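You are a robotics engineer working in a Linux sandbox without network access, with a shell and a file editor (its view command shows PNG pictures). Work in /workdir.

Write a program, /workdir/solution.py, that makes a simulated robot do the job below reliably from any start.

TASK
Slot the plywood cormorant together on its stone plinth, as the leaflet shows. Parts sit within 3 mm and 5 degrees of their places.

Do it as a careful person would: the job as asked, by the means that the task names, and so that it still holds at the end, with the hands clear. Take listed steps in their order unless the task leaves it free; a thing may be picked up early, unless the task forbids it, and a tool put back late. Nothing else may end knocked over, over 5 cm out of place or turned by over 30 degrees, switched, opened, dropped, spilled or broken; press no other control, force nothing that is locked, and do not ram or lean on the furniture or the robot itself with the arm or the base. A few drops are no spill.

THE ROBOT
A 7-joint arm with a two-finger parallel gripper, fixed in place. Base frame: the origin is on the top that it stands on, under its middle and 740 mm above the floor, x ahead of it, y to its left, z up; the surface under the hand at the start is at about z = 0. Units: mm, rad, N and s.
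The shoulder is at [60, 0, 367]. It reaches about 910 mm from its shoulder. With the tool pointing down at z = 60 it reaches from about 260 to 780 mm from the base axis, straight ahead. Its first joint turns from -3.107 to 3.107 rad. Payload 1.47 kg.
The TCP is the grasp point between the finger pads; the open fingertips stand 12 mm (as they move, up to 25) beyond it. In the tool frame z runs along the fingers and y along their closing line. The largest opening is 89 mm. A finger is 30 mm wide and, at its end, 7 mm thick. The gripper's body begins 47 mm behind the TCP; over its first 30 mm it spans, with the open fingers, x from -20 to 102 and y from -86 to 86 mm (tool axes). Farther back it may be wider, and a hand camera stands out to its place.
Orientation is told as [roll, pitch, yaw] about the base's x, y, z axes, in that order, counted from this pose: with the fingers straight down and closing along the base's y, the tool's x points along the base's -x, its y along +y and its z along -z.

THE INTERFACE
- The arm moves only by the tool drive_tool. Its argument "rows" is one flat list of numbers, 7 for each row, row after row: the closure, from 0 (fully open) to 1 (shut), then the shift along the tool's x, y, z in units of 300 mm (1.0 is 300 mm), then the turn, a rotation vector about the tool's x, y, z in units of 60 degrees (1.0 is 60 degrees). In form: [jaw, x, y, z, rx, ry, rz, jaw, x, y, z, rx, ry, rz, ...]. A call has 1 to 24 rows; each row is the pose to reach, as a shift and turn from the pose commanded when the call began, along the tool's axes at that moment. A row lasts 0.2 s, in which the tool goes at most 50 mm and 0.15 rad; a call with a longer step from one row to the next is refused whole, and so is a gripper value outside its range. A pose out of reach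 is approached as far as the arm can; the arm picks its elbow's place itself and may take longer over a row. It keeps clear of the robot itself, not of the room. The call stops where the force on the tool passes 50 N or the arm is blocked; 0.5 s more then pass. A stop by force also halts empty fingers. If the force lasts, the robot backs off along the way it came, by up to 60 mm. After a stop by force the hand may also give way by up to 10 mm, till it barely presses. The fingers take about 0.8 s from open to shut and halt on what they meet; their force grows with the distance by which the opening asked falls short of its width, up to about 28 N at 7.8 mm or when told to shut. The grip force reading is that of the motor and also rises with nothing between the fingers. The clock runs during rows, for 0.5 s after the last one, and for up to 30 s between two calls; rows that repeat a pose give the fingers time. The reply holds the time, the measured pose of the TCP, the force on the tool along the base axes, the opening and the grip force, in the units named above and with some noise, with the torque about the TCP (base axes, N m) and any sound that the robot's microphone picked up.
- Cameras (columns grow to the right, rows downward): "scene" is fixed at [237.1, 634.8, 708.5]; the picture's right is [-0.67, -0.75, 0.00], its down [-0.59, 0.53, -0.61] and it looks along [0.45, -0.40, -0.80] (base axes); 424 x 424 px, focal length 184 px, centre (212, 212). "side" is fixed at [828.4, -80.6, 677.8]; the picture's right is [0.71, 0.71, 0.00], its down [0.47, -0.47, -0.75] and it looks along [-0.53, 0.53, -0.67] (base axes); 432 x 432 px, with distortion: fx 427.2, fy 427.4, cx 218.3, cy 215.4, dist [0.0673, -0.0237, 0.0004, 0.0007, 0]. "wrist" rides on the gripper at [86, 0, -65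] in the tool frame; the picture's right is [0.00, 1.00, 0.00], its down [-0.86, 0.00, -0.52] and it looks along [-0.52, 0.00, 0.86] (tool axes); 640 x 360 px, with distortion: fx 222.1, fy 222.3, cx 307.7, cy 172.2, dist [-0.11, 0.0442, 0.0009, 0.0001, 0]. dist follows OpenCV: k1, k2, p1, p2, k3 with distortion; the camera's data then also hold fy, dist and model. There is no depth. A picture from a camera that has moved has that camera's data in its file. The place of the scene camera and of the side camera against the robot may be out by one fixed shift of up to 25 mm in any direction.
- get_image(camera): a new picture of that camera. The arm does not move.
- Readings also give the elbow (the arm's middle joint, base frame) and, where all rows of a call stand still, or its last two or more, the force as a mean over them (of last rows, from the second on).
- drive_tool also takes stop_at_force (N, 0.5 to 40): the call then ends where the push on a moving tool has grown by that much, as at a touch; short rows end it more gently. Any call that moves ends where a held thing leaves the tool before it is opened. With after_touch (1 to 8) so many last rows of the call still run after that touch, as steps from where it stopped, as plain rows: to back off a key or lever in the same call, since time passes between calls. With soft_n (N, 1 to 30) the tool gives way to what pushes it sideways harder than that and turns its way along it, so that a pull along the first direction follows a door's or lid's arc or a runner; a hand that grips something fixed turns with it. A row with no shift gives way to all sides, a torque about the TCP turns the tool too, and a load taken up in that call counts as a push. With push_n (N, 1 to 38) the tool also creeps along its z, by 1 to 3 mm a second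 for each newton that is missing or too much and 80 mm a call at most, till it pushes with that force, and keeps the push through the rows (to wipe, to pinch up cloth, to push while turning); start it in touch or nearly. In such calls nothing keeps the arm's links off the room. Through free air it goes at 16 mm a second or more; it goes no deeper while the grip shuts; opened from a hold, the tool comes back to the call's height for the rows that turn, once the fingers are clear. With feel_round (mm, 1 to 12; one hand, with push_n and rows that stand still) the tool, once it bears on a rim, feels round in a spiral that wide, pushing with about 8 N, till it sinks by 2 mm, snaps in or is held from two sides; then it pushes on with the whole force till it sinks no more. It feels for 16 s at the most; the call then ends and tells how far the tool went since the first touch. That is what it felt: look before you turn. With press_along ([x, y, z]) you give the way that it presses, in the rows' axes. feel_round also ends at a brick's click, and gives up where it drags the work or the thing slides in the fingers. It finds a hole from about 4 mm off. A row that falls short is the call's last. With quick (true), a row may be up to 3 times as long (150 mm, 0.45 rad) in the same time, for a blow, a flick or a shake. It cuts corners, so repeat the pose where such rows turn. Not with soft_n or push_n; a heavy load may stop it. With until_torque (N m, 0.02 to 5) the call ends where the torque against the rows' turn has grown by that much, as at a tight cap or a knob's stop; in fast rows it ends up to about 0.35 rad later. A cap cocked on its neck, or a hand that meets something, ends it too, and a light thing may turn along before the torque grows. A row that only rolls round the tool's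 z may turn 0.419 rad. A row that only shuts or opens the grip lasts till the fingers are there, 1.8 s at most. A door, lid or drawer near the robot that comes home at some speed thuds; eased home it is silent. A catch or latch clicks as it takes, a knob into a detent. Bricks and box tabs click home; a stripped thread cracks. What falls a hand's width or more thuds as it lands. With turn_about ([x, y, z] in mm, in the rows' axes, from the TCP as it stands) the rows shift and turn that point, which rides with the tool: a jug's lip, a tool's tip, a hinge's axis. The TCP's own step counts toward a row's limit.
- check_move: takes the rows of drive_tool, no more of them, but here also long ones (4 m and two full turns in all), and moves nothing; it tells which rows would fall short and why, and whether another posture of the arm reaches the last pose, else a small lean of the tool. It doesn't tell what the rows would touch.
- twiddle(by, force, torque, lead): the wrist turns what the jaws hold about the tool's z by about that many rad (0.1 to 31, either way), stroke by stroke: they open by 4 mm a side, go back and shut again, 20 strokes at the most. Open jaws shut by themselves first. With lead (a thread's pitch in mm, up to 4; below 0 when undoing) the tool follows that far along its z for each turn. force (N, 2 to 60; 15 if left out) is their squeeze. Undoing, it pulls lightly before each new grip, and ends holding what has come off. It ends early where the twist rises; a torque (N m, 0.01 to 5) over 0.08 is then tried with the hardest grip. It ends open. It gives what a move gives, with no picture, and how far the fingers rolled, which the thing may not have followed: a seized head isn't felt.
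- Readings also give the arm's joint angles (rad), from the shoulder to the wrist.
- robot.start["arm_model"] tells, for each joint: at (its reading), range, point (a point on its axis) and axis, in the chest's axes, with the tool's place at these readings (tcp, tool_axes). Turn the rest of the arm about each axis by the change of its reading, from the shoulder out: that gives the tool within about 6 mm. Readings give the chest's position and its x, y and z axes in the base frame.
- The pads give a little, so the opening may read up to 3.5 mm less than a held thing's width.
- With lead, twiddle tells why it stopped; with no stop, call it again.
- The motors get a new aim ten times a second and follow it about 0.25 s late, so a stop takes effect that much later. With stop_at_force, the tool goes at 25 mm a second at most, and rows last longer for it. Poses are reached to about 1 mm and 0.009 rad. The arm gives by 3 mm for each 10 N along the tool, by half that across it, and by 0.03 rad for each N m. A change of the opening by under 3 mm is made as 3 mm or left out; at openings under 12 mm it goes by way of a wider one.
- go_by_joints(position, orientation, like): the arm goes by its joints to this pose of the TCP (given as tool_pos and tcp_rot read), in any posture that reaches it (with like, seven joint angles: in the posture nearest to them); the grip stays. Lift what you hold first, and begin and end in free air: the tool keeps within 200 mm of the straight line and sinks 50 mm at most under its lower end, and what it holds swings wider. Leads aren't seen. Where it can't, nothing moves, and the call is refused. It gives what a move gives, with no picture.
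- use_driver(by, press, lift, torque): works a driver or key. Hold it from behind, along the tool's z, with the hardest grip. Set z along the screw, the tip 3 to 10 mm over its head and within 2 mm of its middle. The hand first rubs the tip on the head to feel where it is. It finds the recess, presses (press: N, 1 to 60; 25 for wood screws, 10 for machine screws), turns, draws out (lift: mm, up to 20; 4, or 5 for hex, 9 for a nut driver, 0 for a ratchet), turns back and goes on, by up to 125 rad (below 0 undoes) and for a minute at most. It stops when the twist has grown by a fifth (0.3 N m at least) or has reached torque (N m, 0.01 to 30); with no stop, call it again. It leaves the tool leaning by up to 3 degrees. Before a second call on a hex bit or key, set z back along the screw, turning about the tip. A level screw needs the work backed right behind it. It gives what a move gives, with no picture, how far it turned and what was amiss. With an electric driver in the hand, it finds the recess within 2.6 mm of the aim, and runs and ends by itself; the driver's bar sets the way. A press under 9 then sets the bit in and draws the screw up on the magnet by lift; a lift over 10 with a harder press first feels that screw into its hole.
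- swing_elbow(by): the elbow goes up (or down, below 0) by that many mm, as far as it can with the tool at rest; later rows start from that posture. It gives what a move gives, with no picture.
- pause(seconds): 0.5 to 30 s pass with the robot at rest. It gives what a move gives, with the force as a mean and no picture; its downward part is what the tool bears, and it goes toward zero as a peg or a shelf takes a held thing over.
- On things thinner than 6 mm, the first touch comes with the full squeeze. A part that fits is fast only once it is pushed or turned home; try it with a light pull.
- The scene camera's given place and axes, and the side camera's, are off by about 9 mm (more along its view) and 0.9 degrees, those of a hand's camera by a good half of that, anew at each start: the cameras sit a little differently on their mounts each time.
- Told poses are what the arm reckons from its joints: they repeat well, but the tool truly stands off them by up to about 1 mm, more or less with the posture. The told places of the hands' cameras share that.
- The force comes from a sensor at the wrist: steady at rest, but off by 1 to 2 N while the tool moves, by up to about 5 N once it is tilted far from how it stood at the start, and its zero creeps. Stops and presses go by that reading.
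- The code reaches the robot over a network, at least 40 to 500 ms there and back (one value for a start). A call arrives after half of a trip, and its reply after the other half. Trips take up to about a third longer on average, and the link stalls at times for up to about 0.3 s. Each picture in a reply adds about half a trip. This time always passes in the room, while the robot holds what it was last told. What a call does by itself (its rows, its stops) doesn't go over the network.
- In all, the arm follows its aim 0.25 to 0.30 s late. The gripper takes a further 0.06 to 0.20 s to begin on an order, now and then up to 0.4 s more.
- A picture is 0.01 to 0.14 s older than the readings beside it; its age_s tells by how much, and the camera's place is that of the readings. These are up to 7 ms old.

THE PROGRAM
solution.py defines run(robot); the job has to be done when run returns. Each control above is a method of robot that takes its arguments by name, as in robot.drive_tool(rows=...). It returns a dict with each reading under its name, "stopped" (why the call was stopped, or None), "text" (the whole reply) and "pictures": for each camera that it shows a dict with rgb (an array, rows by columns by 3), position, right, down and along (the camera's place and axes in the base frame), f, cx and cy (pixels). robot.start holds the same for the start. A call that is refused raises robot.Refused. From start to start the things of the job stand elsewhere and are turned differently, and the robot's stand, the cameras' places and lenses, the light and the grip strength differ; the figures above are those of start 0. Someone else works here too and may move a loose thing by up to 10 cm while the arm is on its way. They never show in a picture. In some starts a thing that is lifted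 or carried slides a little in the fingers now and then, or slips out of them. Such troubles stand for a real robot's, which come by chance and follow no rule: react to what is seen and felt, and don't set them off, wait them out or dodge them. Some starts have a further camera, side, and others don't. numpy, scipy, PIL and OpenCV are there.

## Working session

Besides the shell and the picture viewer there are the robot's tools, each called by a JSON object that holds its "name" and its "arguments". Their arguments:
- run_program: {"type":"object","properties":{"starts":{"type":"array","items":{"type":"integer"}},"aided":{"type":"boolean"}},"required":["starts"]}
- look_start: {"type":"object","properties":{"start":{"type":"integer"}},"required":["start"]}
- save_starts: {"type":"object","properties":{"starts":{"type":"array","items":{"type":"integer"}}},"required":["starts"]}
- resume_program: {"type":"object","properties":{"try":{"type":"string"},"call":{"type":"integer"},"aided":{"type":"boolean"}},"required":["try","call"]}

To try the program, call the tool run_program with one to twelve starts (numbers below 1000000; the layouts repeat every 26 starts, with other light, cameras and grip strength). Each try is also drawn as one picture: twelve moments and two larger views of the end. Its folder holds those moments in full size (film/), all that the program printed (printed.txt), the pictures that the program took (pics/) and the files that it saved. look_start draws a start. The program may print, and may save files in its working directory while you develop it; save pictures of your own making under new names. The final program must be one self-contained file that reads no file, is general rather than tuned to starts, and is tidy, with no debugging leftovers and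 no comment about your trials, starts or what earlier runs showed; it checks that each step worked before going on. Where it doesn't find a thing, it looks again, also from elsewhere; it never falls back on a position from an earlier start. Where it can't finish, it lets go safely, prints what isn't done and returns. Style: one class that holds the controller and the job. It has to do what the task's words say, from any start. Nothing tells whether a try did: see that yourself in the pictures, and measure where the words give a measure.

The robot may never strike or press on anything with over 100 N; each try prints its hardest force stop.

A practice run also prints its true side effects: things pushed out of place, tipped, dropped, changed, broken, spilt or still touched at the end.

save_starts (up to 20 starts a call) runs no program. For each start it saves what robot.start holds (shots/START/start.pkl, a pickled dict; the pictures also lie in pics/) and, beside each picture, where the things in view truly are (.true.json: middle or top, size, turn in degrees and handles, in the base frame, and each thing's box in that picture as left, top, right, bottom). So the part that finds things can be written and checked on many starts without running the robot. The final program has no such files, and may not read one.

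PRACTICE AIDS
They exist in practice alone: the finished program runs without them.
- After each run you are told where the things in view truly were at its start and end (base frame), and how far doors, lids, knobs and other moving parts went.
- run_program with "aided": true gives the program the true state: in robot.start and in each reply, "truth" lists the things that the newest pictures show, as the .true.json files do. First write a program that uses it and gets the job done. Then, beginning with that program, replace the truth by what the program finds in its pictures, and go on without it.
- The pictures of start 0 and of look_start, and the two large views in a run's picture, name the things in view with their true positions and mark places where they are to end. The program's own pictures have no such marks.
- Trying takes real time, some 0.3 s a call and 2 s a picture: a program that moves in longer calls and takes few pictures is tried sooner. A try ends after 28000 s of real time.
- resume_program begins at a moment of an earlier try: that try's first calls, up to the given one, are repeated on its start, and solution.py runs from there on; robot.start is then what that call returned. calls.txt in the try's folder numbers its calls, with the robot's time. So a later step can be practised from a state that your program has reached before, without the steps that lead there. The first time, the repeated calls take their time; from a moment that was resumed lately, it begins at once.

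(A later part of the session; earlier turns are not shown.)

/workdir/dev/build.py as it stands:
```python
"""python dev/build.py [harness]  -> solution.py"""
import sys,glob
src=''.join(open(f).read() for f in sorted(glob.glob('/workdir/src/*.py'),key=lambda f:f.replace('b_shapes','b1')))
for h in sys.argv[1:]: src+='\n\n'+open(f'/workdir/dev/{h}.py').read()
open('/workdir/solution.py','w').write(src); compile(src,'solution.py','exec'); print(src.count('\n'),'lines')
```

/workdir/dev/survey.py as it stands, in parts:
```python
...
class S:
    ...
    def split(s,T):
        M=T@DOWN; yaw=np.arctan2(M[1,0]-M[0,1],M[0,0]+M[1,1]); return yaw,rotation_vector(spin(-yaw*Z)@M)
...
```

{"name": "run_program", "arguments": {"starts": [0,1,2,3,5,6,8,13,15,20], "aided": true}}

```text
start 0: the program ran to its end; ended at 343 s after 160 calls; force stops 0; side effects: bird rib red on the floor; picture: runs/033_start0/film.png
truly, at the start (base frame, mm): cormorant body section middle [265.0, 465.0, 95.0], turned 90.0 degrees; plywood rib middle [490.0, 175.0, 31.0], turned 90.0 degrees; plywood rib middle [415.0, 175.0, 37.0], turned 90.0 degrees; plywood rib middle [415.0, 70.0, 40.0], turned 90.0 degrees; plywood rib middle [340.0, 175.0, 38.0], turned 90.0 degrees; plywood rib middle [490.0, 70.0, 33.0], turned 90.0 degrees; tail fan middle [340.0, 70.0, 38.0], turned 90.0 degrees; plywood wing middle [415.0, 602.0, 58.0], turned 90.0 degrees; plywood wing middle [340.0, 612.0, 58.0], turned 90.0 degrees; plywood wave middle [490.0, 610.0, 30.0], turned 90.0 degrees; stone plinth middle [416.0, 370.0, 27.0], turned 90.0 degrees; sculpture board middle [380.0, 370.0, 12.0], turned 90.0 degrees
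truly, at the end (base frame, mm): cormorant body section middle [410.0, 375.0, 107.0], turned 90.0 degrees; plywood rib middle [446.0, 261.0, 33.0], turned -156.0 degrees; plywood rib middle [1082.0, 909.0, -737.0], turned -108.0 degrees; plywood rib middle [454.0, 211.0, 21.0], turned 96.0 degrees; plywood rib middle [314.0, 181.0, 22.0], turned 82.0 degrees; plywood rib middle [457.0, 148.0, 21.0], turned 123.0 degrees; tail fan middle [340.0, 70.0, 38.0], turned 90.0 degrees; plywood wing middle [415.0, 602.0, 58.0], turned 90.0 degrees; plywood wing middle [340.0, 612.0, 58.0], turned 90.0 degrees; plywood wave middle [452.0, 370.0, 50.0], turned 90.0 degrees; stone plinth middle [417.0, 370.0, 27.0], turned 90.0 degrees; sculpture board middle [380.0, 370.0, 12.0], turned 90.0 degrees; cormorant leaflet middle [57.0, 368.0, 133.0], turned 108.0 degrees
w-12 h154 d7 yellow RuntimeError('the yellow part  o-0 h135 d23 rB29 h146 d895 b-1 h135 d14
t 342.1 pics 31 real 581 cpu 51 jams 1

start 1: the program ran to its end; ended at 572 s after 273 calls; force stops 0; side effects: none; picture: runs/033_start1/film.png
truly, at the start (base frame, mm): cormorant body section middle [235.0, 265.0, 95.0], turned -180.0 degrees; plywood rib middle [525.0, 490.0, 31.0], turned 180.0 degrees; plywood rib middle [525.0, 415.0, 37.0], turned 180.0 degrees; plywood rib middle [630.0, 415.0, 40.0], turned 180.0 degrees; plywood rib middle [525.0, 340.0, 38.0], turned 180.0 degrees; plywood rib middle [630.0, 490.0, 33.0], turned -180.0 degrees; tail fan middle [630.0, 340.0, 38.0], turned 180.0 degrees; plywood wing middle [98.0, 415.0, 58.0], turned 180.0 degrees; plywood wing middle [88.0, 340.0, 58.0], turned 180.0 degrees; plywood wave middle [90.0, 490.0, 30.0], turned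 -180.0 degrees; cormorant leaflet middle [392.0, 39.0, 133.0], turned -161.0 degrees; sculpture board middle [330.0, 380.0, 12.0], turned 180.0 degrees; stone plinth middle [330.0, 416.0, 27.0], turned 180.0 degrees
truly, at the end (base frame, mm): cormorant body section middle [326.0, 411.0, 107.0], turned 180.0 degrees; plywood rib middle [540.0, 389.0, 24.0], turned 135.0 degrees; plywood rib middle [509.0, 378.0, 15.0], turned -180.0 degrees; plywood rib middle [577.0, 461.0, 22.0], turned -176.0 degrees; plywood rib middle [280.0, 353.0, 35.0], turned 104.0 degrees; plywood rib middle [329.0, 604.0, 22.0], turned -27.0 degrees; tail fan middle [630.0, 340.0, 38.0], turned 180.0 degrees; plywood wing middle [98.0, 415.0, 58.0], turned 180.0 degrees; plywood wing middle [88.0, 340.0, 58.0], turned 180.0 degrees; plywood wave middle [331.0, 453.0, 50.0], turned 180.0 degrees; stone plinth middle [330.0, 417.0, 27.0], turned 180.0 degrees; sculpture board middle [330.0, 380.0, 12.0], turned 180.0 degrees; cormorant leaflet middle [392.0, 39.0, 133.0], turned -161.0 degrees
w-5 h100 d203 yB29 h157 d89 o-0 h100 d24 rB29 h130 d29 b-1 h137 d122
t 571.0 pics 50 real 857 cpu 65 jams 16

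start 2: the program ran to its end; ended at 337 s after 164 calls; force stops 0; side effects: none; picture: runs/033_start2/film.png
truly, at the start (base frame, mm): cormorant body section middle [265.0, 465.0, 95.0], turned 90.0 degrees; plywood rib middle [490.0, 175.0, 31.0], turned 90.0 degrees; plywood rib middle [415.0, 175.0, 37.0], turned 90.0 degrees; plywood rib middle [415.0, 70.0, 40.0], turned 90.0 degrees; plywood rib middle [340.0, 175.0, 38.0], turned 90.0 degrees; plywood rib middle [490.0, 70.0, 33.0], turned 90.0 degrees; tail fan middle [340.0, 70.0, 38.0], turned 90.0 degrees; plywood wing middle [415.0, 602.0, 58.0], turned 90.0 degrees; plywood wing middle [340.0, 612.0, 58.0], turned 90.0 degrees; plywood wave middle [490.0, 610.0, 30.0], turned 90.0 degrees; cormorant leaflet middle [20.0, 475.0, 133.0], turned 79.0 degrees; sculpture board middle [380.0, 370.0, 12.0], turned 90.0 degrees; stone plinth middle [416.0, 370.0, 27.0], turned 90.0 degrees
truly, at the end (base frame, mm): cormorant body section middle [410.0, 374.0, 107.0], turned 90.0 degrees; plywood rib middle [463.0, 240.0, 15.0], turned 159.0 degrees; plywood rib middle [460.0, 184.0, 22.0], turned 48.0 degrees; plywood rib middle [380.0, 237.0, 15.0], turned 99.0 degrees; plywood rib middle [356.0, 179.0, 24.0], turned 108.0 degrees; plywood rib middle [443.0, 68.0, 21.0], turned -141.0 degrees; tail fan middle [340.0, 70.0, 38.0], turned 90.0 degrees; plywood wing middle [415.0, 602.0, 58.0], turned 90.0 degrees; plywood wing middle [340.0, 612.0, 58.0], turned 90.0 degrees; plywood wave middle [452.0, 370.0, 50.0], turned 90.0 degrees; stone plinth middle [416.0, 370.0, 27.0], turned 90.0 degrees; sculpture board middle [380.0, 370.0, 12.0], turned 90.0 degrees
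wB29 h163 d58 y-13 h166 d118 oB29 h138 d64 r-0 h134 d46 bB30 h129 d6
t 336.4 pics 31 real 566 cpu 50 jams 0

start 3: the program ran to its end; ended at 383 s after 165 calls; force stops 0; side effects: bird rib white on the floor; picture: runs/033_start3/film.png
truly, at the start (base frame, mm): cormorant body section middle [235.0, 265.0, 95.0], turned -180.0 degrees; plywood rib middle [525.0, 490.0, 31.0], turned 180.0 degrees; plywood rib middle [525.0, 415.0, 37.0], turned 180.0 degrees; plywood rib middle [630.0, 415.0, 40.0], turned 180.0 degrees; plywood rib middle [525.0, 340.0, 38.0], turned 180.0 degrees; plywood rib middle [630.0, 490.0, 33.0], turned -180.0 degrees; tail fan middle [630.0, 340.0, 38.0], turned 180.0 degrees; plywood wing middle [98.0, 415.0, 58.0], turned 180.0 degrees; plywood wing middle [88.0, 340.0, 58.0], turned 180.0 degrees; plywood wave middle [90.0, 490.0, 30.0], turned -180.0 degrees; cormorant leaflet middle [372.0, 26.0, 133.0], turned -170.0 degrees; sculpture board middle [330.0, 380.0, 12.0], turned 180.0 degrees
truly, at the end (base frame, mm): cormorant body section middle [325.0, 410.0, 107.0], turned 180.0 degrees; plywood rib middle [521.0, 463.0, 22.0], turned -167.0 degrees; plywood rib middle [386.0, 539.0, 12.0], turned -56.0 degrees; plywood rib middle [470.0, 454.0, 28.0], turned -141.0 degrees; plywood rib middle [446.0, 408.0, 32.0], turned -80.0 degrees; plywood rib middle [218.0, 1595.0, -719.0], turned 98.0 degrees; tail fan middle [630.0, 340.0, 38.0], turned 180.0 degrees; plywood wing middle [98.0, 415.0, 58.0], turned 180.0 degrees; plywood wing middle [88.0, 340.0, 58.0], turned 180.0 degrees; plywood wave middle [330.0, 452.0, 50.0], turned 0.0 degrees; stone plinth middle [330.0, 417.0, 27.0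], turned 180.0 degrees; sculpture board middle [330.0, 380.0, 12.0], turned 180.0 degrees; cormorant leaflet middle [372.0, 26.0, 133.0], turned -170.0 degrees
wb3 h137 d1122 yellow RuntimeError('the yellow part  oB29 h139 d18 r-0 h152 d123 brown RuntimeError('the brown part s
t 382.5 pics 31 real 611 cpu 62 jams 3

start 5: the program ran to its end; ended at 341 s after 166 calls; force stops 0; side effects: bird rib white on the floor; picture: runs/033_start5/film.png
truly, at the start (base frame, mm): cormorant body section middle [315.0, 414.0, 95.0], turned 90.0 degrees; plywood rib middle [540.0, 125.0, 31.0], turned 90.0 degrees; plywood rib middle [465.0, 125.0, 37.0], turned 90.0 degrees; plywood rib middle [465.0, 20.0, 40.0], turned 90.0 degrees; plywood rib middle [390.0, 125.0, 38.0], turned 90.0 degrees; plywood rib middle [540.0, 20.0, 33.0], turned 90.0 degrees; tail fan middle [390.0, 20.0, 38.0], turned 90.0 degrees; plywood wing middle [465.0, 552.0, 58.0], turned 90.0 degrees; plywood wing middle [390.0, 562.0, 58.0], turned 90.0 degrees; plywood wave middle [540.0, 560.0, 30.0], turned 90.0 degrees; stone plinth middle [467.0, 320.0, 27.0], turned 90.0 degrees; sculpture board middle [430.0, 320.0, 12.0], turned 90.0 degrees; cormorant leaflet middle [147.0, 379.0, 133.0], turned 86.0 degrees
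truly, at the end (base frame, mm): cormorant body section middle [460.0, 324.0, 107.0], turned 90.0 degrees; plywood rib middle [491.0, 170.0, 33.0], turned 46.0 degrees; plywood rib middle [417.0, 215.0, 40.0], turned 46.0 degrees; plywood rib middle [509.0, 136.0, 22.0], turned -59.0 degrees; plywood rib middle [460.0, 312.0, 104.0], turned 0.0 degrees; plywood rib middle [1011.0, 1101.0, -719.0], turned -118.0 degrees; tail fan middle [390.0, 20.0, 38.0], turned 90.0 degrees; plywood wing middle [465.0, 552.0, 58.0], turned 90.0 degrees; plywood wing middle [390.0, 562.0, 58.0], turned 90.0 degrees; plywood wave middle [502.0, 320.0, 50.0], turned 90.0 degrees; stone plinth middle [467.0, 320.0, 27.0], turned 90.0 degrees; sculpture board middle [430.0, 320.0, 12.0], turned 90.0 degrees; cormorant leaflet middle [147.0, 379.0, 133.0], turned 86.0 degrees
w-9 h160 d1004 yB15 h157 d10 o-0 h151 d62 rB30 h133 d80 b-4 h124 d24
t 340.7 pics 31 real 618 cpu 54 jams 1

start 6: the program ran to its end; ended at 377 s after 171 calls; force stops 0; side effects: none; picture: runs/033_start6/film.png
truly, at the start (base frame, mm): cormorant body section middle [265.0, 464.0, 95.0], turned 90.0 degrees; plywood rib middle [490.0, 175.0, 31.0], turned 90.0 degrees; plywood rib middle [415.0, 175.0, 37.0], turned 90.0 degrees; plywood rib middle [415.0, 70.0, 40.0], turned 90.0 degrees; plywood rib middle [340.0, 175.0, 38.0], turned 90.0 degrees; plywood rib middle [490.0, 70.0, 33.0], turned 90.0 degrees; tail fan middle [340.0, 70.0, 38.0], turned 90.0 degrees; plywood wing middle [415.0, 602.0, 58.0], turned 90.0 degrees; plywood wing middle [340.0, 612.0, 58.0], turned 90.0 degrees; plywood wave middle [490.0, 610.0, 30.0], turned 90.0 degrees; stone plinth middle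 [417.0, 370.0, 27.0], turned 90.0 degrees
truly, at the end (base frame, mm): cormorant body section middle [410.0, 374.0, 107.0], turned 90.0 degrees; plywood rib middle [483.0, 388.0, 30.0], turned -89.0 degrees; plywood rib middle [415.0, 136.0, 25.0], turned -113.0 degrees; plywood rib middle [456.0, 179.0, 30.0], turned -36.0 degrees; plywood rib middle [317.0, 368.0, 15.0], turned 85.0 degrees; plywood rib middle [461.0, 178.0, 21.0], turned 90.0 degrees; tail fan middle [340.0, 70.0, 38.0], turned 90.0 degrees; plywood wing middle [415.0, 602.0, 58.0], turned 90.0 degrees; plywood wing middle [340.0, 612.0, 58.0], turned 90.0 degrees; plywood wave middle [452.0, 370.0, 50.0], turned -90.0 degrees; stone plinth middle [417.0, 370.0, 27.0], turned 90.0 degrees; sculpture board middle [380.0, 370.0, 12.0], turned 90.0 degrees
w-14 h153 d20 yb4 h163 d89 o-0 h146 d17 rb9 h148 d154 b-0 h127 d190
t 376.3 pics 31 real 679 cpu 64 jams 0

start 8: the program ran to its end; ended at 336 s after 167 calls; force stops 0; side effects: bird rib white on the floor; picture: runs/033_start8/film.png
truly, at the start (base frame, mm): cormorant body section middle [265.0, 414.0, 95.0], turned 90.0 degrees; plywood rib middle [490.0, 125.0, 31.0], turned 90.0 degrees; plywood rib middle [415.0, 125.0, 37.0], turned 90.0 degrees; plywood rib middle [415.0, 20.0, 40.0], turned 90.0 degrees; plywood rib middle [340.0, 125.0, 38.0], turned 90.0 degrees; plywood rib middle [490.0, 20.0, 33.0], turned 90.0 degrees; tail fan middle [340.0, 20.0, 38.0], turned 90.0 degrees; plywood wing middle [415.0, 552.0, 58.0], turned 90.0 degrees; plywood wing middle [340.0, 562.0, 58.0], turned 90.0 degrees; plywood wave middle [490.0, 560.0, 30.0], turned 90.0 degrees
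truly, at the end (base frame, mm): cormorant body section middle [410.0, 325.0, 107.0], turned 90.0 degrees; plywood rib middle [495.0, 282.0, 15.0], turned -90.0 degrees; plywood rib middle [507.0, 217.0, 15.0], turned -81.0 degrees; plywood rib middle [450.0, 21.0, 21.0], turned 90.0 degrees; plywood rib middle [375.0, 173.0, 15.0], turned -29.0 degrees; plywood rib middle [107.0, -107.0, -737.0], turned -41.0 degrees; tail fan middle [340.0, 20.0, 38.0], turned 90.0 degrees; plywood wing middle [415.0, 552.0, 58.0], turned 90.0 degrees; plywood wing middle [340.0, 562.0, 58.0], turned 90.0 degrees; plywood wave middle [452.0, 320.0, 50.0], turned 90.0 degrees; stone plinth middle [417.0, 320.0, 27.0], turned 90.0 degrees; sculpture board middle [380.0, 320.0, 12.0], turned 90.0 degrees; cormorant leaflet middle [73.0, 364.0, 133.0], turned 107.0 degrees
wb10 h160 d482 y-2 h150 d39 oB24 h116 d25 r-3 h141 d89 bB30 h144 d79
t 335.6 pics 31 real 572 cpu 52 jams 0

start 13: the program ran to its end; ended at 313 s after 164 calls; force stops 0; side effects: none; picture: runs/033_start13/film.png
truly, at the start (base frame, mm): cormorant body section middle [265.0, 464.0, 95.0], turned 90.0 degrees; plywood rib middle [490.0, 175.0, 31.0], turned 90.0 degrees; plywood rib middle [415.0, 175.0, 37.0], turned 90.0 degrees; plywood rib middle [415.0, 70.0, 40.0], turned 90.0 degrees; plywood rib middle [340.0, 175.0, 38.0], turned 90.0 degrees; plywood rib middle [490.0, 70.0, 33.0], turned 90.0 degrees; tail fan middle [340.0, 70.0, 38.0], turned 90.0 degrees; plywood wing middle [415.0, 602.0, 58.0], turned 90.0 degrees; plywood wing middle [340.0, 612.0, 58.0], turned 90.0 degrees; plywood wave middle [490.0, 610.0, 30.0], turned 90.0 degrees; cormorant leaflet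 middle [17.0, 444.0, 133.0], turned 81.0 degrees; etching press drive gear middle [-172.0, 750.0, 70.0], turned to 0.0 degrees (shut 0.0, open 360.0)
truly, at the end (base frame, mm): cormorant body section middle [410.0, 375.0, 107.0], turned 90.0 degrees; plywood rib middle [429.0, 140.0, 32.0], turned 48.0 degrees; plywood rib middle [449.0, 253.0, 33.0], turned 135.0 degrees; plywood rib middle [434.0, 124.0, 24.0], turned 74.0 degrees; plywood rib middle [302.0, 395.0, 38.0], turned 113.0 degrees; plywood rib middle [289.0, 297.0, 15.0], turned -93.0 degrees; tail fan middle [340.0, 70.0, 38.0], turned 90.0 degrees; plywood wing middle [415.0, 602.0, 58.0], turned 90.0 degrees; plywood wing middle [340.0, 612.0, 58.0], turned 90.0 degrees; plywood wave middle [452.0, 370.0, 50.0], turned 90.0 degrees; stone plinth middle [417.0, 370.0, 27.0], turned 90.0 degrees; sculpture board middle [380.0, 370.0, 12.0], turned 90.0 degrees
truly, parts that move: etching press drive gear turns from 0 (shut) to 360 (open) degrees: 0 at the start, 0 to 0 on the way, 0 at the end
wB12 h163 d111 y-1 h142 d174 oB30 h120 d13 r-11 h141 d29 bB29 h134 d125
t 312.5 pics 31 real 523 cpu 45 jams 0

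start 15: the program ran to its end; ended at 444 s after 228 calls; force stops 0; side effects: none; picture: runs/033_start15/film.png
truly, at the start (base frame, mm): cormorant body section middle [354.0, -50.0, 95.0], turned 135.0 degrees; plywood rib middle [718.0, -95.0, 31.0], turned 135.0 degrees; plywood rib middle [665.0, -148.0, 37.0], turned 135.0 degrees; plywood rib middle [739.0, -222.0, 40.0], turned 135.0 degrees; plywood rib middle [612.0, -201.0, 38.0], turned 135.0 degrees; plywood rib middle [792.0, -169.0, 33.0], turned 135.0 degrees; tail fan middle [686.0, -275.0, 38.0], turned 135.0 degrees; plywood wing middle [363.0, 154.0, 58.0], turned 135.0 degrees; plywood wing middle [303.0, 108.0, 58.0], turned 135.0 degrees; plywood wave middle [410.0, 212.0, 30.0], turned 135.0 degrees; cormorant leaflet middle [282.0, -235.0, 133.0], turned 136.0 degrees; stone plinth middle [528.0, -9.0, 27.0], turned 135.0 degrees; sculpture board middle [502.0, -35.0, 12.0], turned 135.0 degrees
truly, at the end (base frame, mm): cormorant body section middle [520.0, -11.0, 107.0], turned 135.0 degrees; plywood rib middle [574.0, 55.0, 30.0], turned -49.0 degrees; plywood rib middle [638.0, -144.0, 25.0], turned -37.0 degrees; plywood rib middle [721.0, -130.0, 45.0], turned 49.0 degrees; plywood rib middle [523.0, -189.0, 15.0], turned 53.0 degrees; plywood rib middle [794.0, -171.0, 36.0], turned 135.0 degrees; tail fan middle [686.0, -276.0, 38.0], turned 135.0 degrees; plywood wing middle [363.0, 154.0, 58.0], turned 135.0 degrees; plywood wing middle [303.0, 108.0, 58.0], turned 135.0 degrees; plywood wave middle [554.0, 15.0, 50.0], turned -45.0 degrees; stone plinth middle [528.0, -10.0, 27.0], turned 135.0 degrees; sculpture board middle [502.0, -35.0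, 12.0], turned 135.0 degrees
wB24 h63 d9 y-0 h158 d144 ob0 h121 d14 r-0 h139 d60 bB29 h124 d193
t 443.5 pics 47 real 732 cpu 67 jams 6

start 20: the program ran to its end; ended at 469 s after 229 calls; force stops 0; side effects: none; picture: runs/033_start20/film.png
truly, at the start (base frame, mm): cormorant body section middle [235.0, 265.0, 95.0], turned -180.0 degrees; plywood rib middle [525.0, 490.0, 31.0], turned 180.0 degrees; plywood rib middle [525.0, 415.0, 37.0], turned 180.0 degrees; plywood rib middle [630.0, 415.0, 40.0], turned 180.0 degrees; plywood rib middle [525.0, 340.0, 38.0], turned 180.0 degrees; plywood rib middle [630.0, 490.0, 33.0], turned -180.0 degrees; tail fan middle [630.0, 340.0, 38.0], turned 180.0 degrees; plywood wing middle [98.0, 415.0, 58.0], turned 180.0 degrees; plywood wing middle [88.0, 340.0, 58.0], turned 180.0 degrees; plywood wave middle [90.0, 490.0, 30.0], turned -180.0 degrees; stone plinth middle [330.0, 416.0, 27.0], turned 180.0 degrees; sculpture board middle [330.0, 380.0, 12.0], turned 180.0 degrees; cormorant leaflet middle [392.0, 31.0, 133.0], turned -169.0 degrees
truly, at the end (base frame, mm): cormorant body section middle [326.0, 410.0, 107.0], turned 180.0 degrees; plywood rib middle [463.0, 348.0, 15.0], turned 82.0 degrees; plywood rib middle [469.0, 450.0, 19.0], turned -170.0 degrees; plywood rib middle [773.0, 465.0, 3.0], turned -171.0 degrees; plywood rib middle [516.0, 322.0, 24.0], turned -175.0 degrees; plywood rib middle [449.0, 485.0, 15.0], turned 131.0 degrees; tail fan middle [630.0, 340.0, 38.0], turned 180.0 degrees; plywood wing middle [98.0, 415.0, 58.0], turned 180.0 degrees; plywood wing middle [88.0, 340.0, 58.0], turned 180.0 degrees; plywood wave middle [330.0, 452.0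, 50.0], turned 0.0 degrees; stone plinth middle [330.0, 417.0, 27.0], turned 180.0 degrees; sculpture board middle [330.0, 380.0, 12.0], turned 180.0 degrees
wb5 h105 d38 y-0 h150 d25 oB30 h97 d195 r-0 h155 d93 bb2 h128 d115
t 468.3 pics 50 real 710 cpu 74 jams 6
```

```bash
cd /workdir && rm -r src && cp -r tmp/src_bak7 src && python dev/build.py && md5sum solution.py && for s in 104 110 117 121; do echo == $s; python - <<E
L=[l.split() for l in open('/workdir/runs/031_start$s/calls.txt')]
run=0
for i,l in enumerate(L):
    if l[3]=='drive_tool': run+=1
    else:
        if run>=14: print('drives',L[i-run][0],'-',L[i-1][0],'t',L[i-run][1],L[i-1][1],'n',run)
        run=0
E
done
cat > solution.py <<'E'
import numpy as np
def run(robot):
    r=robot.get_image(camera='wrist')
    print(r['tool_pos'],np.degrees(r['tcp_rot']).round(1),r['width'],r['ft_force'])
    T={}
    for cam in('wrist','scene'):
        for t in robot.get_image(camera=cam).get('truth') or []:
            if 'size' in t and 'centre' in t: T[(t['name'],tuple(t['size']),tuple(t['centre']))]=t
    for t in T.values(): print(t['name'][-8:],t['size'],t['centre'],t['yaw'],t['tilt'])
E
```

```text
1536 lines
8744b6f6f581e3aec65f7c00fb2e6f41  solution.py
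== 104
drives 42 - 62 t 102.7 146.8 n 21
drives 105 - 143 t 234.1 309.1 n 39
drives 193 - 258 t 411.4 555.0 n 66
drives 453 - 543 t 936.4 1118.2 n 91
drives 568 - 588 t 1181.1 1222.6 n 21
== 110
drives 266 - 320 t 508.8 614.5 n 55
drives 343 - 397 t 668.1 773.1 n 55
== 117
drives 103 - 119 t 200.0 230.6 n 17
drives 275 - 290 t 520.5 548.2 n 16
drives 372 - 462 t 687.8 855.1 n 91
drives 522 - 542 t 973.9 1011.8 n 21
== 121
drives 117 - 134 t 260.2 293.9 n 18
drives 283 - 306 t 586.8 636.4 n 24
drives 355 - 410 t 727.8 841.3 n 56
```

{"name": "resume_program", "arguments": {"try": "031_start110", "call": 269, "aided": true}}

```text
start 110: the program crashed; ended at 514 s after 1 calls; force stops 0; side effects: bird wing0 is still touched; picture: runs/034_start110/film.png
truly, at the start (base frame, mm): cormorant body section middle [265.0, 464.0, 95.0], turned 90.0 degrees; plywood rib middle [490.0, 175.0, 31.0], turned 90.0 degrees; plywood rib middle [415.0, 175.0, 37.0], turned 90.0 degrees; plywood rib middle [415.0, 70.0, 40.0], turned 90.0 degrees; plywood rib middle [340.0, 175.0, 38.0], turned 90.0 degrees; plywood rib middle [490.0, 70.0, 33.0], turned 90.0 degrees; tail fan middle [340.0, 70.0, 38.0], turned 90.0 degrees; plywood wing middle [415.0, 602.0, 58.0], turned 90.0 degrees; plywood wing middle [340.0, 612.0, 58.0], turned 90.0 degrees; plywood wave middle [490.0, 610.0, 30.0], turned 90.0 degrees; stone plinth middle [417.0, 370.0, 27.0], turned 90.0 degrees; sculpture board middle [380.0, 370.0, 12.0], turned 90.0 degrees; cormorant leaflet middle [36.0, 455.0, 133.0], turned 88.0 degrees
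truly, at the end (base frame, mm): cormorant body section middle [411.0, 374.0, 107.0], turned 90.0 degrees; plywood rib middle [411.0, 308.0, 104.0], turned 2.0 degrees; plywood rib middle [411.0, 335.0, 104.0], turned 179.0 degrees; plywood rib middle [411.0, 362.0, 104.0], turned -1.0 degrees; plywood rib middle [411.0, 389.0, 104.0], turned 179.0 degrees; plywood rib middle [411.0, 416.0, 104.0], turned 180.0 degrees; tail fan middle [411.0, 278.0, 112.0], turned 180.0 degrees; plywood wing middle [394.0, 348.0, 156.0], turned 90.0 degrees; plywood wing middle [340.0, 612.0, 58.0], turned 90.0 degrees; plywood wave middle [452.0, 370.0, 50.0], turned 90.0 degrees; stone plinth middle [417.0, 370.0, 27.0], turned 90.0 degrees; sculpture board middle [380.0, 370.0, 12.0], turned 90.0 degrees; cormorant leaflet middle [36.0, 455.0, 133.0], turned 88.0 degrees
Traceback (most recent call last):
  File "solution.py", line 4, in run
    print(r['tool_pos'],np.degrees(r['tcp_rot']).round(1),r['width'],r['ft_force'])
          ~^^^^^^^^^^^^
KeyError: 'tool_pos'
```

```bash
cd /workdir && cat > solution.py <<'E'
import numpy as np
def show(robot):
    T={}
    for cam in('wrist','scene'):
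        for t in robot.get_image(camera=cam).get('truth') or []:
            if 'size' in t and 'centre' in t: T[(t['name'],tuple(t['size']),tuple(t['centre']))]=t
    for t in T.values():
        if t['centre'][2]>60: print(t['name'][-8:],t['size'],t['centre'],t['yaw'],t['tilt'])
def run(robot):
    r=robot.start
    print(r['tool_pos'],np.degrees(r['tcp_rot']).round(1),r['width'],r['ft_force'],r['stopped'])
    show(robot)
E
sed -n 255,275p runs/031_start110/calls.txt; sed -n 20,82p src/b_shapes.py | cut -c1-200
```

```text
255 488.4 s go_by_joints
256 489.5 s drive_tool
257 491.1 s drive_tool
258 492.2 s drive_tool
259 493.3 s drive_tool
260 495.8 s drive_tool
261 497.3 s drive_tool
262 500.0 s drive_tool
263 505.7 s drive_tool
264 507.0 s drive_tool
265 507.2 s get_image
266 508.8 s drive_tool
267 509.9 s drive_tool
268 512.3 s drive_tool
269 513.7 s drive_tool
270 516.5 s drive_tool
271 518.3 s drive_tool
272 519.8 s drive_tool
273 522.9 s drive_tool
274 524.7 s drive_tool
275 526.1 s drive_tool
    return mirrored(half)


# The kit, in the leaflet's order of assembly. Outlines run counterclockwise.
RIB_SLOTS = dict(white=46, yellow=19, orange=-8, red=-35, brown=-62, tail=-92)
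WING = ([(-30, 0)] + [corner for x in (-17, 10, 37) for corner in slot(x, 0, 0, 14)[::-1]]
        + [(50, 0), (52, 21), (47, 46), (33, 65), (10, 79), (-24, 90), (-52, 92), (-39, 81.5), (-52, 76.5),
           (-37, 66.5), (-48, 60.5), (-33, 51.5), (-43, 43.5), (-29, 36.5), (-34, 28), (-30, 22)])
OUTLINES = dict(
    wave=([(-75, 0), (75, 0)]
          + [(crest + x, z) for crest in (50, 0, -50)
             for x, z in ((25, 24), (16, 25), (8, 29), (0, 36), (-8, 29), (-16, 25))] + [(-75, 24)]),
    body=([(-30, 0), (30, 0), (30, 23.5), (14, 33), (14, 51), (32, 52.8), (45, 55.2), (58, 59.7), (70, 66.2),
           (79, 74), (85, 83), (87, 92), (86.5, 104), (83.5, 117), (79.5, 129), (78.5, 138), (82, 144.5),
           (92, 146.5), (110, 148.5), (124, 148.5), (130, 147), (131.5, 150), (127, 155), (113, 160), (96, 165),
           (84, 166.3), (74, 163.5), (66, 156), (60.5, 145), (60, 133), (62, 121), (64, 110), (63, 102.5), (57, 99)]
          + slot(46, 98.5, 100.5, 78) + slot(19, 103.5, 104, 78) + slot(-8, 104.5, 104.3, 78)
          + slot(-35, 102.3, 101, 78) + slot(-62, 96, 94.5, 78) + slot(-92, 90, 89, 78)
          + [(-106, 86.5), (-116, 83), (-122, 77.5), (-119, 72.5), (-108, 69), (-85, 65.3), (-60, 60.3),
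             (-38, 54.5), (-14, 51), (-14, 33), (-30, 23.5)]),
    white=rib(46, 43),
    yellow=rib(60, 52, notched=True),
    orange=rib(66, 56, notched=True),
    red=rib(60, 50, notched=True),
    brown=rib(42, 37),
    tail=mirrored([(3.25, 16), (3.25, 0), (13, 0), (16, 17), (27, 38.5), (22, 48), (15.5, 52), (9, 47.5), (0, 49)]),
    wing1=WING,
    wing2=WING,
)
PARTS = list(OUTLINES)
OUTLINES.update(plinth=[(-100, 0), (100, 0), (100, 30), (-100, 30)])
BOARD, RAIL_HEIGHT = (370, 150, 12), 11
RAIL_ENDS = {**dict.fromkeys(PARTS, (-36, 36)), 'wave': (-80, 80), 'wing1': (-34, 70), 'wing2': (-34, 70)}


def joint(base, seat, entry, play, push, leeway, holds=()):
    """How a part goes into a slot.

    seat is its pose on the base, entry the height over that at which they first meet, play the height from
    which it slides home by itself, push the force (N) that it may take, leeway how far it may be off along and
    across its face, and holds the fingertips' places (x, z).
    """
    return SimpleNamespace(base=base, seat=seat, entry=entry, play=play, push=push, leeway=np.array(leeway),
                           holds=holds)


def rib_seat(name, height):
    return shift((RIB_SLOTS[name], 0, height)) @ turn(Z, -90)


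JOINTS = dict(
    wave=joint('plinth', shift((0, -35.5, 20)), 10, 2.3, 9, (0.9, 0.6), [(0, 20), (50, 18)]),
    body=joint('plinth', shift((0, 6.5, 12)), 18, 11, 10, (0.9, 0.6), [(5, 78)]),
    white=joint('body', rib_seat('white', 58.5), 43, 16, 4, (1, 1.6), [(22, 13.5)]),
    yellow=joint('body', rib_seat('yellow', 54), 51, 20.5, 5, (1, 1.6), [(0, 37)]),
    orange=joint('body', rib_seat('orange', 52), 53, 21, 5, (1, 1.6), [(0, 41)]),
    red=joint('body', rib_seat('red', 55), 48, 19.5, 5, (1, 1.6), [(0, 35)]),
    brown=joint('body', rib_seat('brown', 61.5), 35, 14, 4, (1, 1.6), [(0, 25)]),
    tail=joint('body', rib_seat('tail', 62), 29, 9, 4, (0.9, 1), [(0, 33)]),
    wing1=joint('orange', inv(rib_seat('orange', 52)) @ shift((-18, 18, 72)), 33, 9, 5, (0.9, 0.7), [(-8, 54)]),
    wing2=joint('orange', inv(rib_seat('orange', 52)) @ shift((-18, -18, 72)), 33, 9, 5, (0.9, 0.7), [(-8, 54)]),
)
INTO_RACK = joint('board', None, RAIL_HEIGHT, 7.5, 3, (5, 0.5))
```

{"name": "resume_program", "arguments": {"try": "031_start110", "call": 269, "aided": true}}

```text
start 110: the program ran to its end; ended at 514 s after 2 calls; force stops 0; side effects: bird wing0 is still touched; picture: runs/035_start110/film.png
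truly, at the start (base frame, mm): cormorant body section middle [265.0, 464.0, 95.0], turned 90.0 degrees; plywood rib middle [490.0, 175.0, 31.0], turned 90.0 degrees; plywood rib middle [415.0, 175.0, 37.0], turned 90.0 degrees; plywood rib middle [415.0, 70.0, 40.0], turned 90.0 degrees; plywood rib middle [340.0, 175.0, 38.0], turned 90.0 degrees; plywood rib middle [490.0, 70.0, 33.0], turned 90.0 degrees; tail fan middle [340.0, 70.0, 38.0], turned 90.0 degrees; plywood wing middle [415.0, 602.0, 58.0], turned 90.0 degrees; plywood wing middle [340.0, 612.0, 58.0], turned 90.0 degrees; plywood wave middle [490.0, 610.0, 30.0], turned 90.0 degrees; stone plinth middle [417.0, 370.0, 27.0], turned 90.0 degrees; sculpture board middle [380.0, 370.0, 12.0], turned 90.0 degrees; cormorant leaflet middle [36.0, 455.0, 133.0], turned 88.0 degrees
truly, at the end (base frame, mm): cormorant body section middle [411.0, 374.0, 107.0], turned 90.0 degrees; plywood rib middle [411.0, 308.0, 104.0], turned 2.0 degrees; plywood rib middle [411.0, 335.0, 104.0], turned 179.0 degrees; plywood rib middle [411.0, 362.0, 104.0], turned -1.0 degrees; plywood rib middle [411.0, 389.0, 104.0], turned 179.0 degrees; plywood rib middle [411.0, 416.0, 104.0], turned 180.0 degrees; tail fan middle [411.0, 278.0, 112.0], turned 180.0 degrees; plywood wing middle [394.0, 348.0, 156.0], turned 90.0 degrees; plywood wing middle [340.0, 612.0, 58.0], turned 90.0 degrees; plywood wave middle [452.0, 370.0, 50.0], turned 90.0 degrees; stone plinth middle [417.0, 370.0, 27.0], turned 90.0 degrees; sculpture board middle [380.0, 370.0, 12.0], turned 90.0 degrees; cormorant leaflet middle [36.0, 455.0, 133.0], turned 88.0 degrees
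[394.3, 345.1, 208.1] [ -0.3  -0.2 -90.2] 6.0 [-0.4, -0.2, 1.6] stopped in row 3: the force on the tool changed by as much as was asked; the commanded pose now lies on the row's line, as far along as the tool got
 section [253.0, 6.0, 166.0] [411.0, 374.0, 107.0] 90.0 1
wood rib [42.0, 6.0, 37.0] [411.0, 308.0, 104.0] 2.0 1
wood rib [60.0, 6.0, 50.0] [411.0, 335.0, 104.0] 179.0 1
wood rib [66.0, 6.0, 56.0] [411.0, 362.0, 104.0] -1.0 0
wood rib [60.0, 6.0, 52.0] [411.0, 389.0, 104.0] 179.0 0
wood rib [46.0, 6.0, 43.0] [411.0, 416.0, 104.0] 180.0 1
tail fan [54.0, 6.0, 52.0] [411.0, 278.0, 112.0] 180.0 1
ood wing [104.0, 6.0, 92.0] [394.0, 348.0, 156.0] 90.0 1
 leaflet [420.0, 193.0, 265.0] [36.0, 455.0, 133.0] 88.0 0
```

{"name": "resume_program", "arguments": {"try": "031_start110", "call": 261, "aided": true}}

```text
start 110: the program ran to its end; ended at 498 s after 2 calls; force stops 0; side effects: bird wing0 is still touched; picture: runs/036_start110/film.png
truly, at the start (base frame, mm): cormorant body section middle [265.0, 464.0, 95.0], turned 90.0 degrees; plywood rib middle [490.0, 175.0, 31.0], turned 90.0 degrees; plywood rib middle [415.0, 175.0, 37.0], turned 90.0 degrees; plywood rib middle [415.0, 70.0, 40.0], turned 90.0 degrees; plywood rib middle [340.0, 175.0, 38.0], turned 90.0 degrees; plywood rib middle [490.0, 70.0, 33.0], turned 90.0 degrees; tail fan middle [340.0, 70.0, 38.0], turned 90.0 degrees; plywood wing middle [415.0, 602.0, 58.0], turned 90.0 degrees; plywood wing middle [340.0, 612.0, 58.0], turned 90.0 degrees; plywood wave middle [490.0, 610.0, 30.0], turned 90.0 degrees; stone plinth middle [417.0, 370.0, 27.0], turned 90.0 degrees; sculpture board middle [380.0, 370.0, 12.0], turned 90.0 degrees; cormorant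 leaflet middle [36.0, 455.0, 133.0], turned 88.0 degrees
truly, at the end (base frame, mm): cormorant body section middle [410.0, 374.0, 107.0], turned 90.0 degrees; plywood rib middle [410.0, 308.0, 104.0], turned 2.0 degrees; plywood rib middle [410.0, 335.0, 104.0], turned -180.0 degrees; plywood rib middle [410.0, 362.0, 104.0], turned 0.0 degrees; plywood rib middle [410.0, 389.0, 104.0], turned -180.0 degrees; plywood rib middle [410.0, 416.0, 104.0], turned -180.0 degrees; tail fan middle [410.0, 278.0, 112.0], turned 180.0 degrees; plywood wing middle [416.0, 602.0, 58.0], turned 90.0 degrees; plywood wing middle [340.0, 612.0, 58.0], turned 90.0 degrees; plywood wave middle [452.0, 370.0, 50.0], turned 90.0 degrees; stone plinth middle [417.0, 370.0, 27.0], turned 90.0 degrees; sculpture board middle [380.0, 370.0, 12.0], turned 90.0 degrees; cormorant leaflet middle [36.0, 455.0, 133.0], turned 88.0 degrees
[416.1, 594.7, 90.6] [  0.    0.1 -89.9] 6.0 [-2.3, 0.4, 1.0] None
 section [253.0, 6.0, 166.0] [410.0, 374.0, 107.0] 90.0 0
wood rib [42.0, 6.0, 37.0] [410.0, 308.0, 104.0] 2.0 0
wood rib [60.0, 6.0, 50.0] [410.0, 335.0, 104.0] -180.0 0
wood rib [66.0, 6.0, 56.0] [410.0, 362.0, 104.0] 0.0 0
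wood rib [60.0, 6.0, 52.0] [410.0, 389.0, 104.0] -180.0 0
wood rib [46.0, 6.0, 43.0] [410.0, 416.0, 104.0] -180.0 0
tail fan [54.0, 6.0, 52.0] [410.0, 278.0, 112.0] 180.0 0
 leaflet [420.0, 193.0, 265.0] [36.0, 455.0, 133.0] 88.0 0
```

```bash
cd /workdir && sed -n 244,256p runs/031_start110/calls.txt; grep -hE "(located|picked|peck).*" runs/032_start110/full.txt | tail -22 | sed -E 's/  +/ /g' | cut -c1-120; echo; grep -hE "located wing" runs/02[0-9]*/full.txt runs/03[0-2]*/full.txt | grep "est tilt 0" | sed -E 's/.*located wing. \[ *([-0-9.]+) .*/\1/' | sort -n | awk '{a[NR]=$1} END{print NR, a[1],a[2],a[3],a[4],a[5],a[int(NR*.1)],a[int(NR*.5)],a[int(NR*.9)],a[NR-4],a[NR-3],a[NR-2],a[NR-1],a[NR]}'
```

```text
244 468.3 s drive_tool
245 470.3 s go_by_joints
246 470.5 s get_image
247 473.3 s go_by_joints
248 473.4 s get_image
249 477.8 s go_by_joints
250 479.5 s drive_tool
251 479.6 s get_image
252 482.4 s go_by_joints
253 482.6 s get_image
254 484.9 s drive_tool
255 488.4 s go_by_joints
256 489.5 s drive_tool
325 located red [-0. 0.1 0. ] tilt 0 est tilt 0 lean 0 [-194.8 -33.1 22.4]
341 picked red 6.0 [ 0.1 -0.2 -0.1] tilt 0
358 peck 15.7 rise 15.6 at [-0.1 -0.5] [ 0.4 -0.1 -0.1] tilt 0 
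374 located brown [-0. 0.6 0.5] tilt 0 est tilt 0 lean 0 [-195.2 -108.8 18.6]
389 picked brown 6.0 [0.3 0.2 0.4] tilt 1
404 peck 13.3 rise 12.6 at [-0.6 -0.3] [ 0.4 0.1 -0.5] tilt 1 
420 located tail [0.5 0.3 0. ] tilt 0 est tilt 0 lean 0 [-300.4 41.2 27.7]
437 picked tail 6.0 [ 1.7 -0.4 -0.5] tilt 0
454 peck -0.3 rise 0.0 at [-0.6 0.1] [0.4 0.8 0.1] tilt 1 
472 located wing1 [-0.3 0.4 0. ] tilt 0 est tilt 0 lean 0 [243.7 41.1 42. ]
490 picked wing1 6.0 [-0.4 -0.6 0.1] tilt 0
508 peck 16.8 rise 0.0 at [ 1.1 -0.6] [-0.7 -0.7 -1. ] tilt 3 
514 peck 16.6 rise 0.0 at [0. 1.] [-0.9 -0.6 -0.8] tilt 3 
520 peck 17.2 rise 0.0 at [-0.2 -1.1] [-0.7 -0.4 -1.4] tilt 3 
525 peck 16.8 rise 0.0 at [ 0.8 -0. ] [-0.5 -1.3 -1. ] tilt 3 
531 peck 16.7 rise 0.0 at [-1. 0.2] [-0.9 -0.6 -0.9] tilt 3 
538 peck 15.8 rise 0.0 at [-0.3 2.3] [-0.6 -0.8 -1. ] tilt 2 
544 peck 16.6 rise 0.0 at [ 0.2 -1.5] [ 0.1 -0.9 -0.8] tilt 2 
551 peck 2.0 rise 0.0 at [ 2.9 -1. ] [-0.5 -0.5 -1.2] tilt 2 
571 located wing2 [0.4 0.6 0. ] tilt 0 est tilt 0 lean 0 [233.4 -33.8 42. ]
587 picked wing2 6.0 [-0.2 -0.8 -0.3] tilt 0
601 peck -0.6 rise 0.0 at [ 0.1 -0.3] [-0.1 -0.3 0.4] tilt 0 

80 -1.7 -1.5 -1.4 -1.4 -1.2 -0.9 -0. 0.9 1.3 1.3 1.3 1.6 1.7
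```

```bash
cd /workdir && python - <<'E'
import glob,re
for f in sorted(glob.glob('/workdir/runs/02[0-9]*/full.txt')+glob.glob('/workdir/runs/03[0-2]*/full.txt')):
    L=open(f).read().split('\n'); cur=None; seqs=[]; tr=False
    for l in L:
        if 'TRANSFER' in l: tr=True
        m=re.match(r'\d+ picked (\w+)',l)
        if m: cur=[m.group(1),[],tr]; seqs.append(cur); tr=False
        m=re.match(r'\d+ peck ([-\d.]+) rise ([-\d.]+) at \[(.*?)\] (?:\[(.*?)\] tilt (\d+))?',l)
        if m and cur: cur[1].append((float(m.group(1)),[float(x) for x in m.group(3).split()],m.group(4) and [float(x) for x in m.group(4).split()],m.group(5),l.endswith('R')))
        if 'SETBACK' in l or 'INSPECT' in l: cur=None
    for n,p,tr in seqs:
        if n.startswith('wing') and not tr and len(p)>2:
            print(f.split('/')[-2][:3]+f.split('/')[-2][9:],n[-1],'n',len(p),'err',p[0][2],'t',p[0][3],'h',' '.join('%.0f'%x[0] for x in p),'end',p[-1][1])
E
```

```text
02510 1 n 12 err [5.5, 2.0, -29.9] t 0 h 44 44 43 44 43 44 43 44 43 43 44 44 end [0.6, -2.3]
032110 1 n 8 err [-0.7, -0.7, -1.0] t 3 h 17 17 17 17 17 16 17 2 end [2.9, -1.0]
```

{"name": "resume_program", "arguments": {"try": "031_start121", "call": 359, "aided": true}}

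```text
start 121: the program ran to its end; ended at 738 s after 2 calls; force stops 0; side effects: bird wing0 is still touched; picture: runs/037_start121/film.png
truly, at the start (base frame, mm): cormorant body section middle [235.0, 265.0, 95.0], turned -180.0 degrees; plywood rib middle [525.0, 490.0, 31.0], turned 180.0 degrees; plywood rib middle [525.0, 415.0, 37.0], turned 180.0 degrees; plywood rib middle [630.0, 415.0, 40.0], turned 180.0 degrees; plywood rib middle [525.0, 340.0, 38.0], turned 180.0 degrees; plywood rib middle [630.0, 490.0, 33.0], turned -180.0 degrees; tail fan middle [630.0, 340.0, 38.0], turned 180.0 degrees; plywood wing middle [98.0, 415.0, 58.0], turned 180.0 degrees; plywood wing middle [88.0, 340.0, 58.0], turned 180.0 degrees; plywood wave middle [90.0, 490.0, 30.0], turned -180.0 degrees; cormorant leaflet middle [634.0, -97.0, 133.0], turned 150.0 degrees
truly, at the end (base frame, mm): cormorant body section middle [326.0, 410.0, 107.0], turned -180.0 degrees; plywood rib middle [392.0, 411.0, 103.0], turned 90.0 degrees; plywood rib middle [366.0, 411.0, 104.0], turned 93.0 degrees; plywood rib middle [339.0, 410.0, 104.0], turned 93.0 degrees; plywood rib middle [312.0, 410.0, 104.0], turned -87.0 degrees; plywood rib middle [285.0, 410.0, 104.0], turned 88.0 degrees; tail fan middle [423.0, 411.0, 112.0], turned 91.0 degrees; plywood wing middle [350.0, 393.0, 142.0], turned -180.0 degrees; plywood wing middle [88.0, 340.0, 58.0], turned -180.0 degrees; plywood wave middle [330.0, 452.0, 50.0], turned -180.0 degrees; stone plinth middle [330.0, 417.0, 27.0], turned -180.0 degrees; sculpture board middle [330.0, 380.0, 12.0], turned -180.0 degrees
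[359.1, 393.1, 185.8] [0.1 0.1 0. ] 5.9 [-0.1, -0.5, 0.6] stopped in row 4: the force on the tool changed by as much as was asked; the commanded pose now lies on the row's line, as far along as the tool got
 section [253.0, 6.0, 166.0] [326.0, 411.0, 107.0] -180.0 0
wood rib [42.0, 6.0, 37.0] [392.0, 411.0, 103.0] 90.0 0
wood rib [60.0, 6.0, 50.0] [366.0, 411.0, 104.0] 93.0 0
wood rib [66.0, 6.0, 56.0] [339.0, 411.0, 104.0] 93.0 0
wood rib [60.0, 6.0, 52.0] [312.0, 410.0, 104.0] -87.0 0
wood rib [46.0, 6.0, 43.0] [285.0, 410.0, 104.0] 88.0 0
tail fan [54.0, 6.0, 52.0] [423.0, 411.0, 112.0] 91.0 0
ood wing [104.0, 6.0, 92.0] [350.0, 393.0, 142.0] -180.0 0
 section [253.0, 6.0, 166.0] [326.0, 410.0, 107.0] -180.0 0
wood rib [66.0, 6.0, 56.0] [339.0, 410.0, 104.0] 93.0 0
```

{"name": "resume_program", "arguments": {"try": "031_start117", "call": 376, "aided": true}}

```text
start 117: the program ran to its end; ended at 693 s after 2 calls; force stops 0; side effects: bird wing0 is still touched; picture: runs/038_start117/film.png
truly, at the start (base frame, mm): cormorant body section middle [265.0, 464.0, 95.0], turned 90.0 degrees; plywood rib middle [490.0, 175.0, 31.0], turned 90.0 degrees; plywood rib middle [415.0, 175.0, 37.0], turned 90.0 degrees; plywood rib middle [415.0, 70.0, 40.0], turned 90.0 degrees; plywood rib middle [340.0, 175.0, 38.0], turned 90.0 degrees; plywood rib middle [490.0, 70.0, 33.0], turned 90.0 degrees; tail fan middle [340.0, 70.0, 38.0], turned 90.0 degrees; plywood wing middle [415.0, 602.0, 58.0], turned 90.0 degrees; plywood wing middle [340.0, 612.0, 58.0], turned 90.0 degrees; plywood wave middle [490.0, 610.0, 30.0], turned 90.0 degrees
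truly, at the end (base frame, mm): cormorant body section middle [411.0, 375.0, 107.0], turned 90.0 degrees; plywood rib middle [411.0, 308.0, 104.0], turned -180.0 degrees; plywood rib middle [411.0, 335.0, 104.0], turned -180.0 degrees; plywood rib middle [411.0, 363.0, 104.0], turned 180.0 degrees; plywood rib middle [411.0, 389.0, 104.0], turned 0.0 degrees; plywood rib middle [412.0, 417.0, 104.0], turned -180.0 degrees; tail fan middle [411.0, 279.0, 112.0], turned 180.0 degrees; plywood wing middle [393.0, 350.0, 158.0], turned 90.0 degrees; plywood wing middle [340.0, 612.0, 58.0], turned 90.0 degrees; plywood wave middle [452.0, 370.0, 50.0], turned 90.0 degrees; stone plinth middle [417.0, 370.0, 27.0], turned 90.0 degrees; sculpture board middle [380.0, 370.0, 12.0], turned 90.0 degrees; cormorant leaflet middle [17.0, 444.0, 133.0], turned 81.0 degrees
[393.3, 345.6, 210.5] [  0.2   0.  -89.8] 6.0 [-0.4, 0.2, 0.2] stopped in row 4: the force on the tool changed by as much as was asked; the commanded pose now lies on the row's line, as far along as the tool got
 section [253.0, 6.0, 166.0] [411.0, 375.0, 107.0] 90.0 1
wood rib [42.0, 6.0, 37.0] [411.0, 308.0, 104.0] -180.0 1
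wood rib [60.0, 6.0, 50.0] [411.0, 335.0, 104.0] -180.0 1
wood rib [66.0, 6.0, 56.0] [411.0, 363.0, 104.0] 180.0 1
wood rib [60.0, 6.0, 52.0] [411.0, 389.0, 104.0] 0.0 1
wood rib [46.0, 6.0, 43.0] [412.0, 417.0, 104.0] -180.0 1
tail fan [54.0, 6.0, 52.0] [411.0, 279.0, 112.0] 180.0 1
ood wing [104.0, 6.0, 92.0] [393.0, 350.0, 158.0] 90.0 3
 leaflet [420.0, 193.0, 265.0] [17.0, 444.0, 133.0] 81.0 0
```

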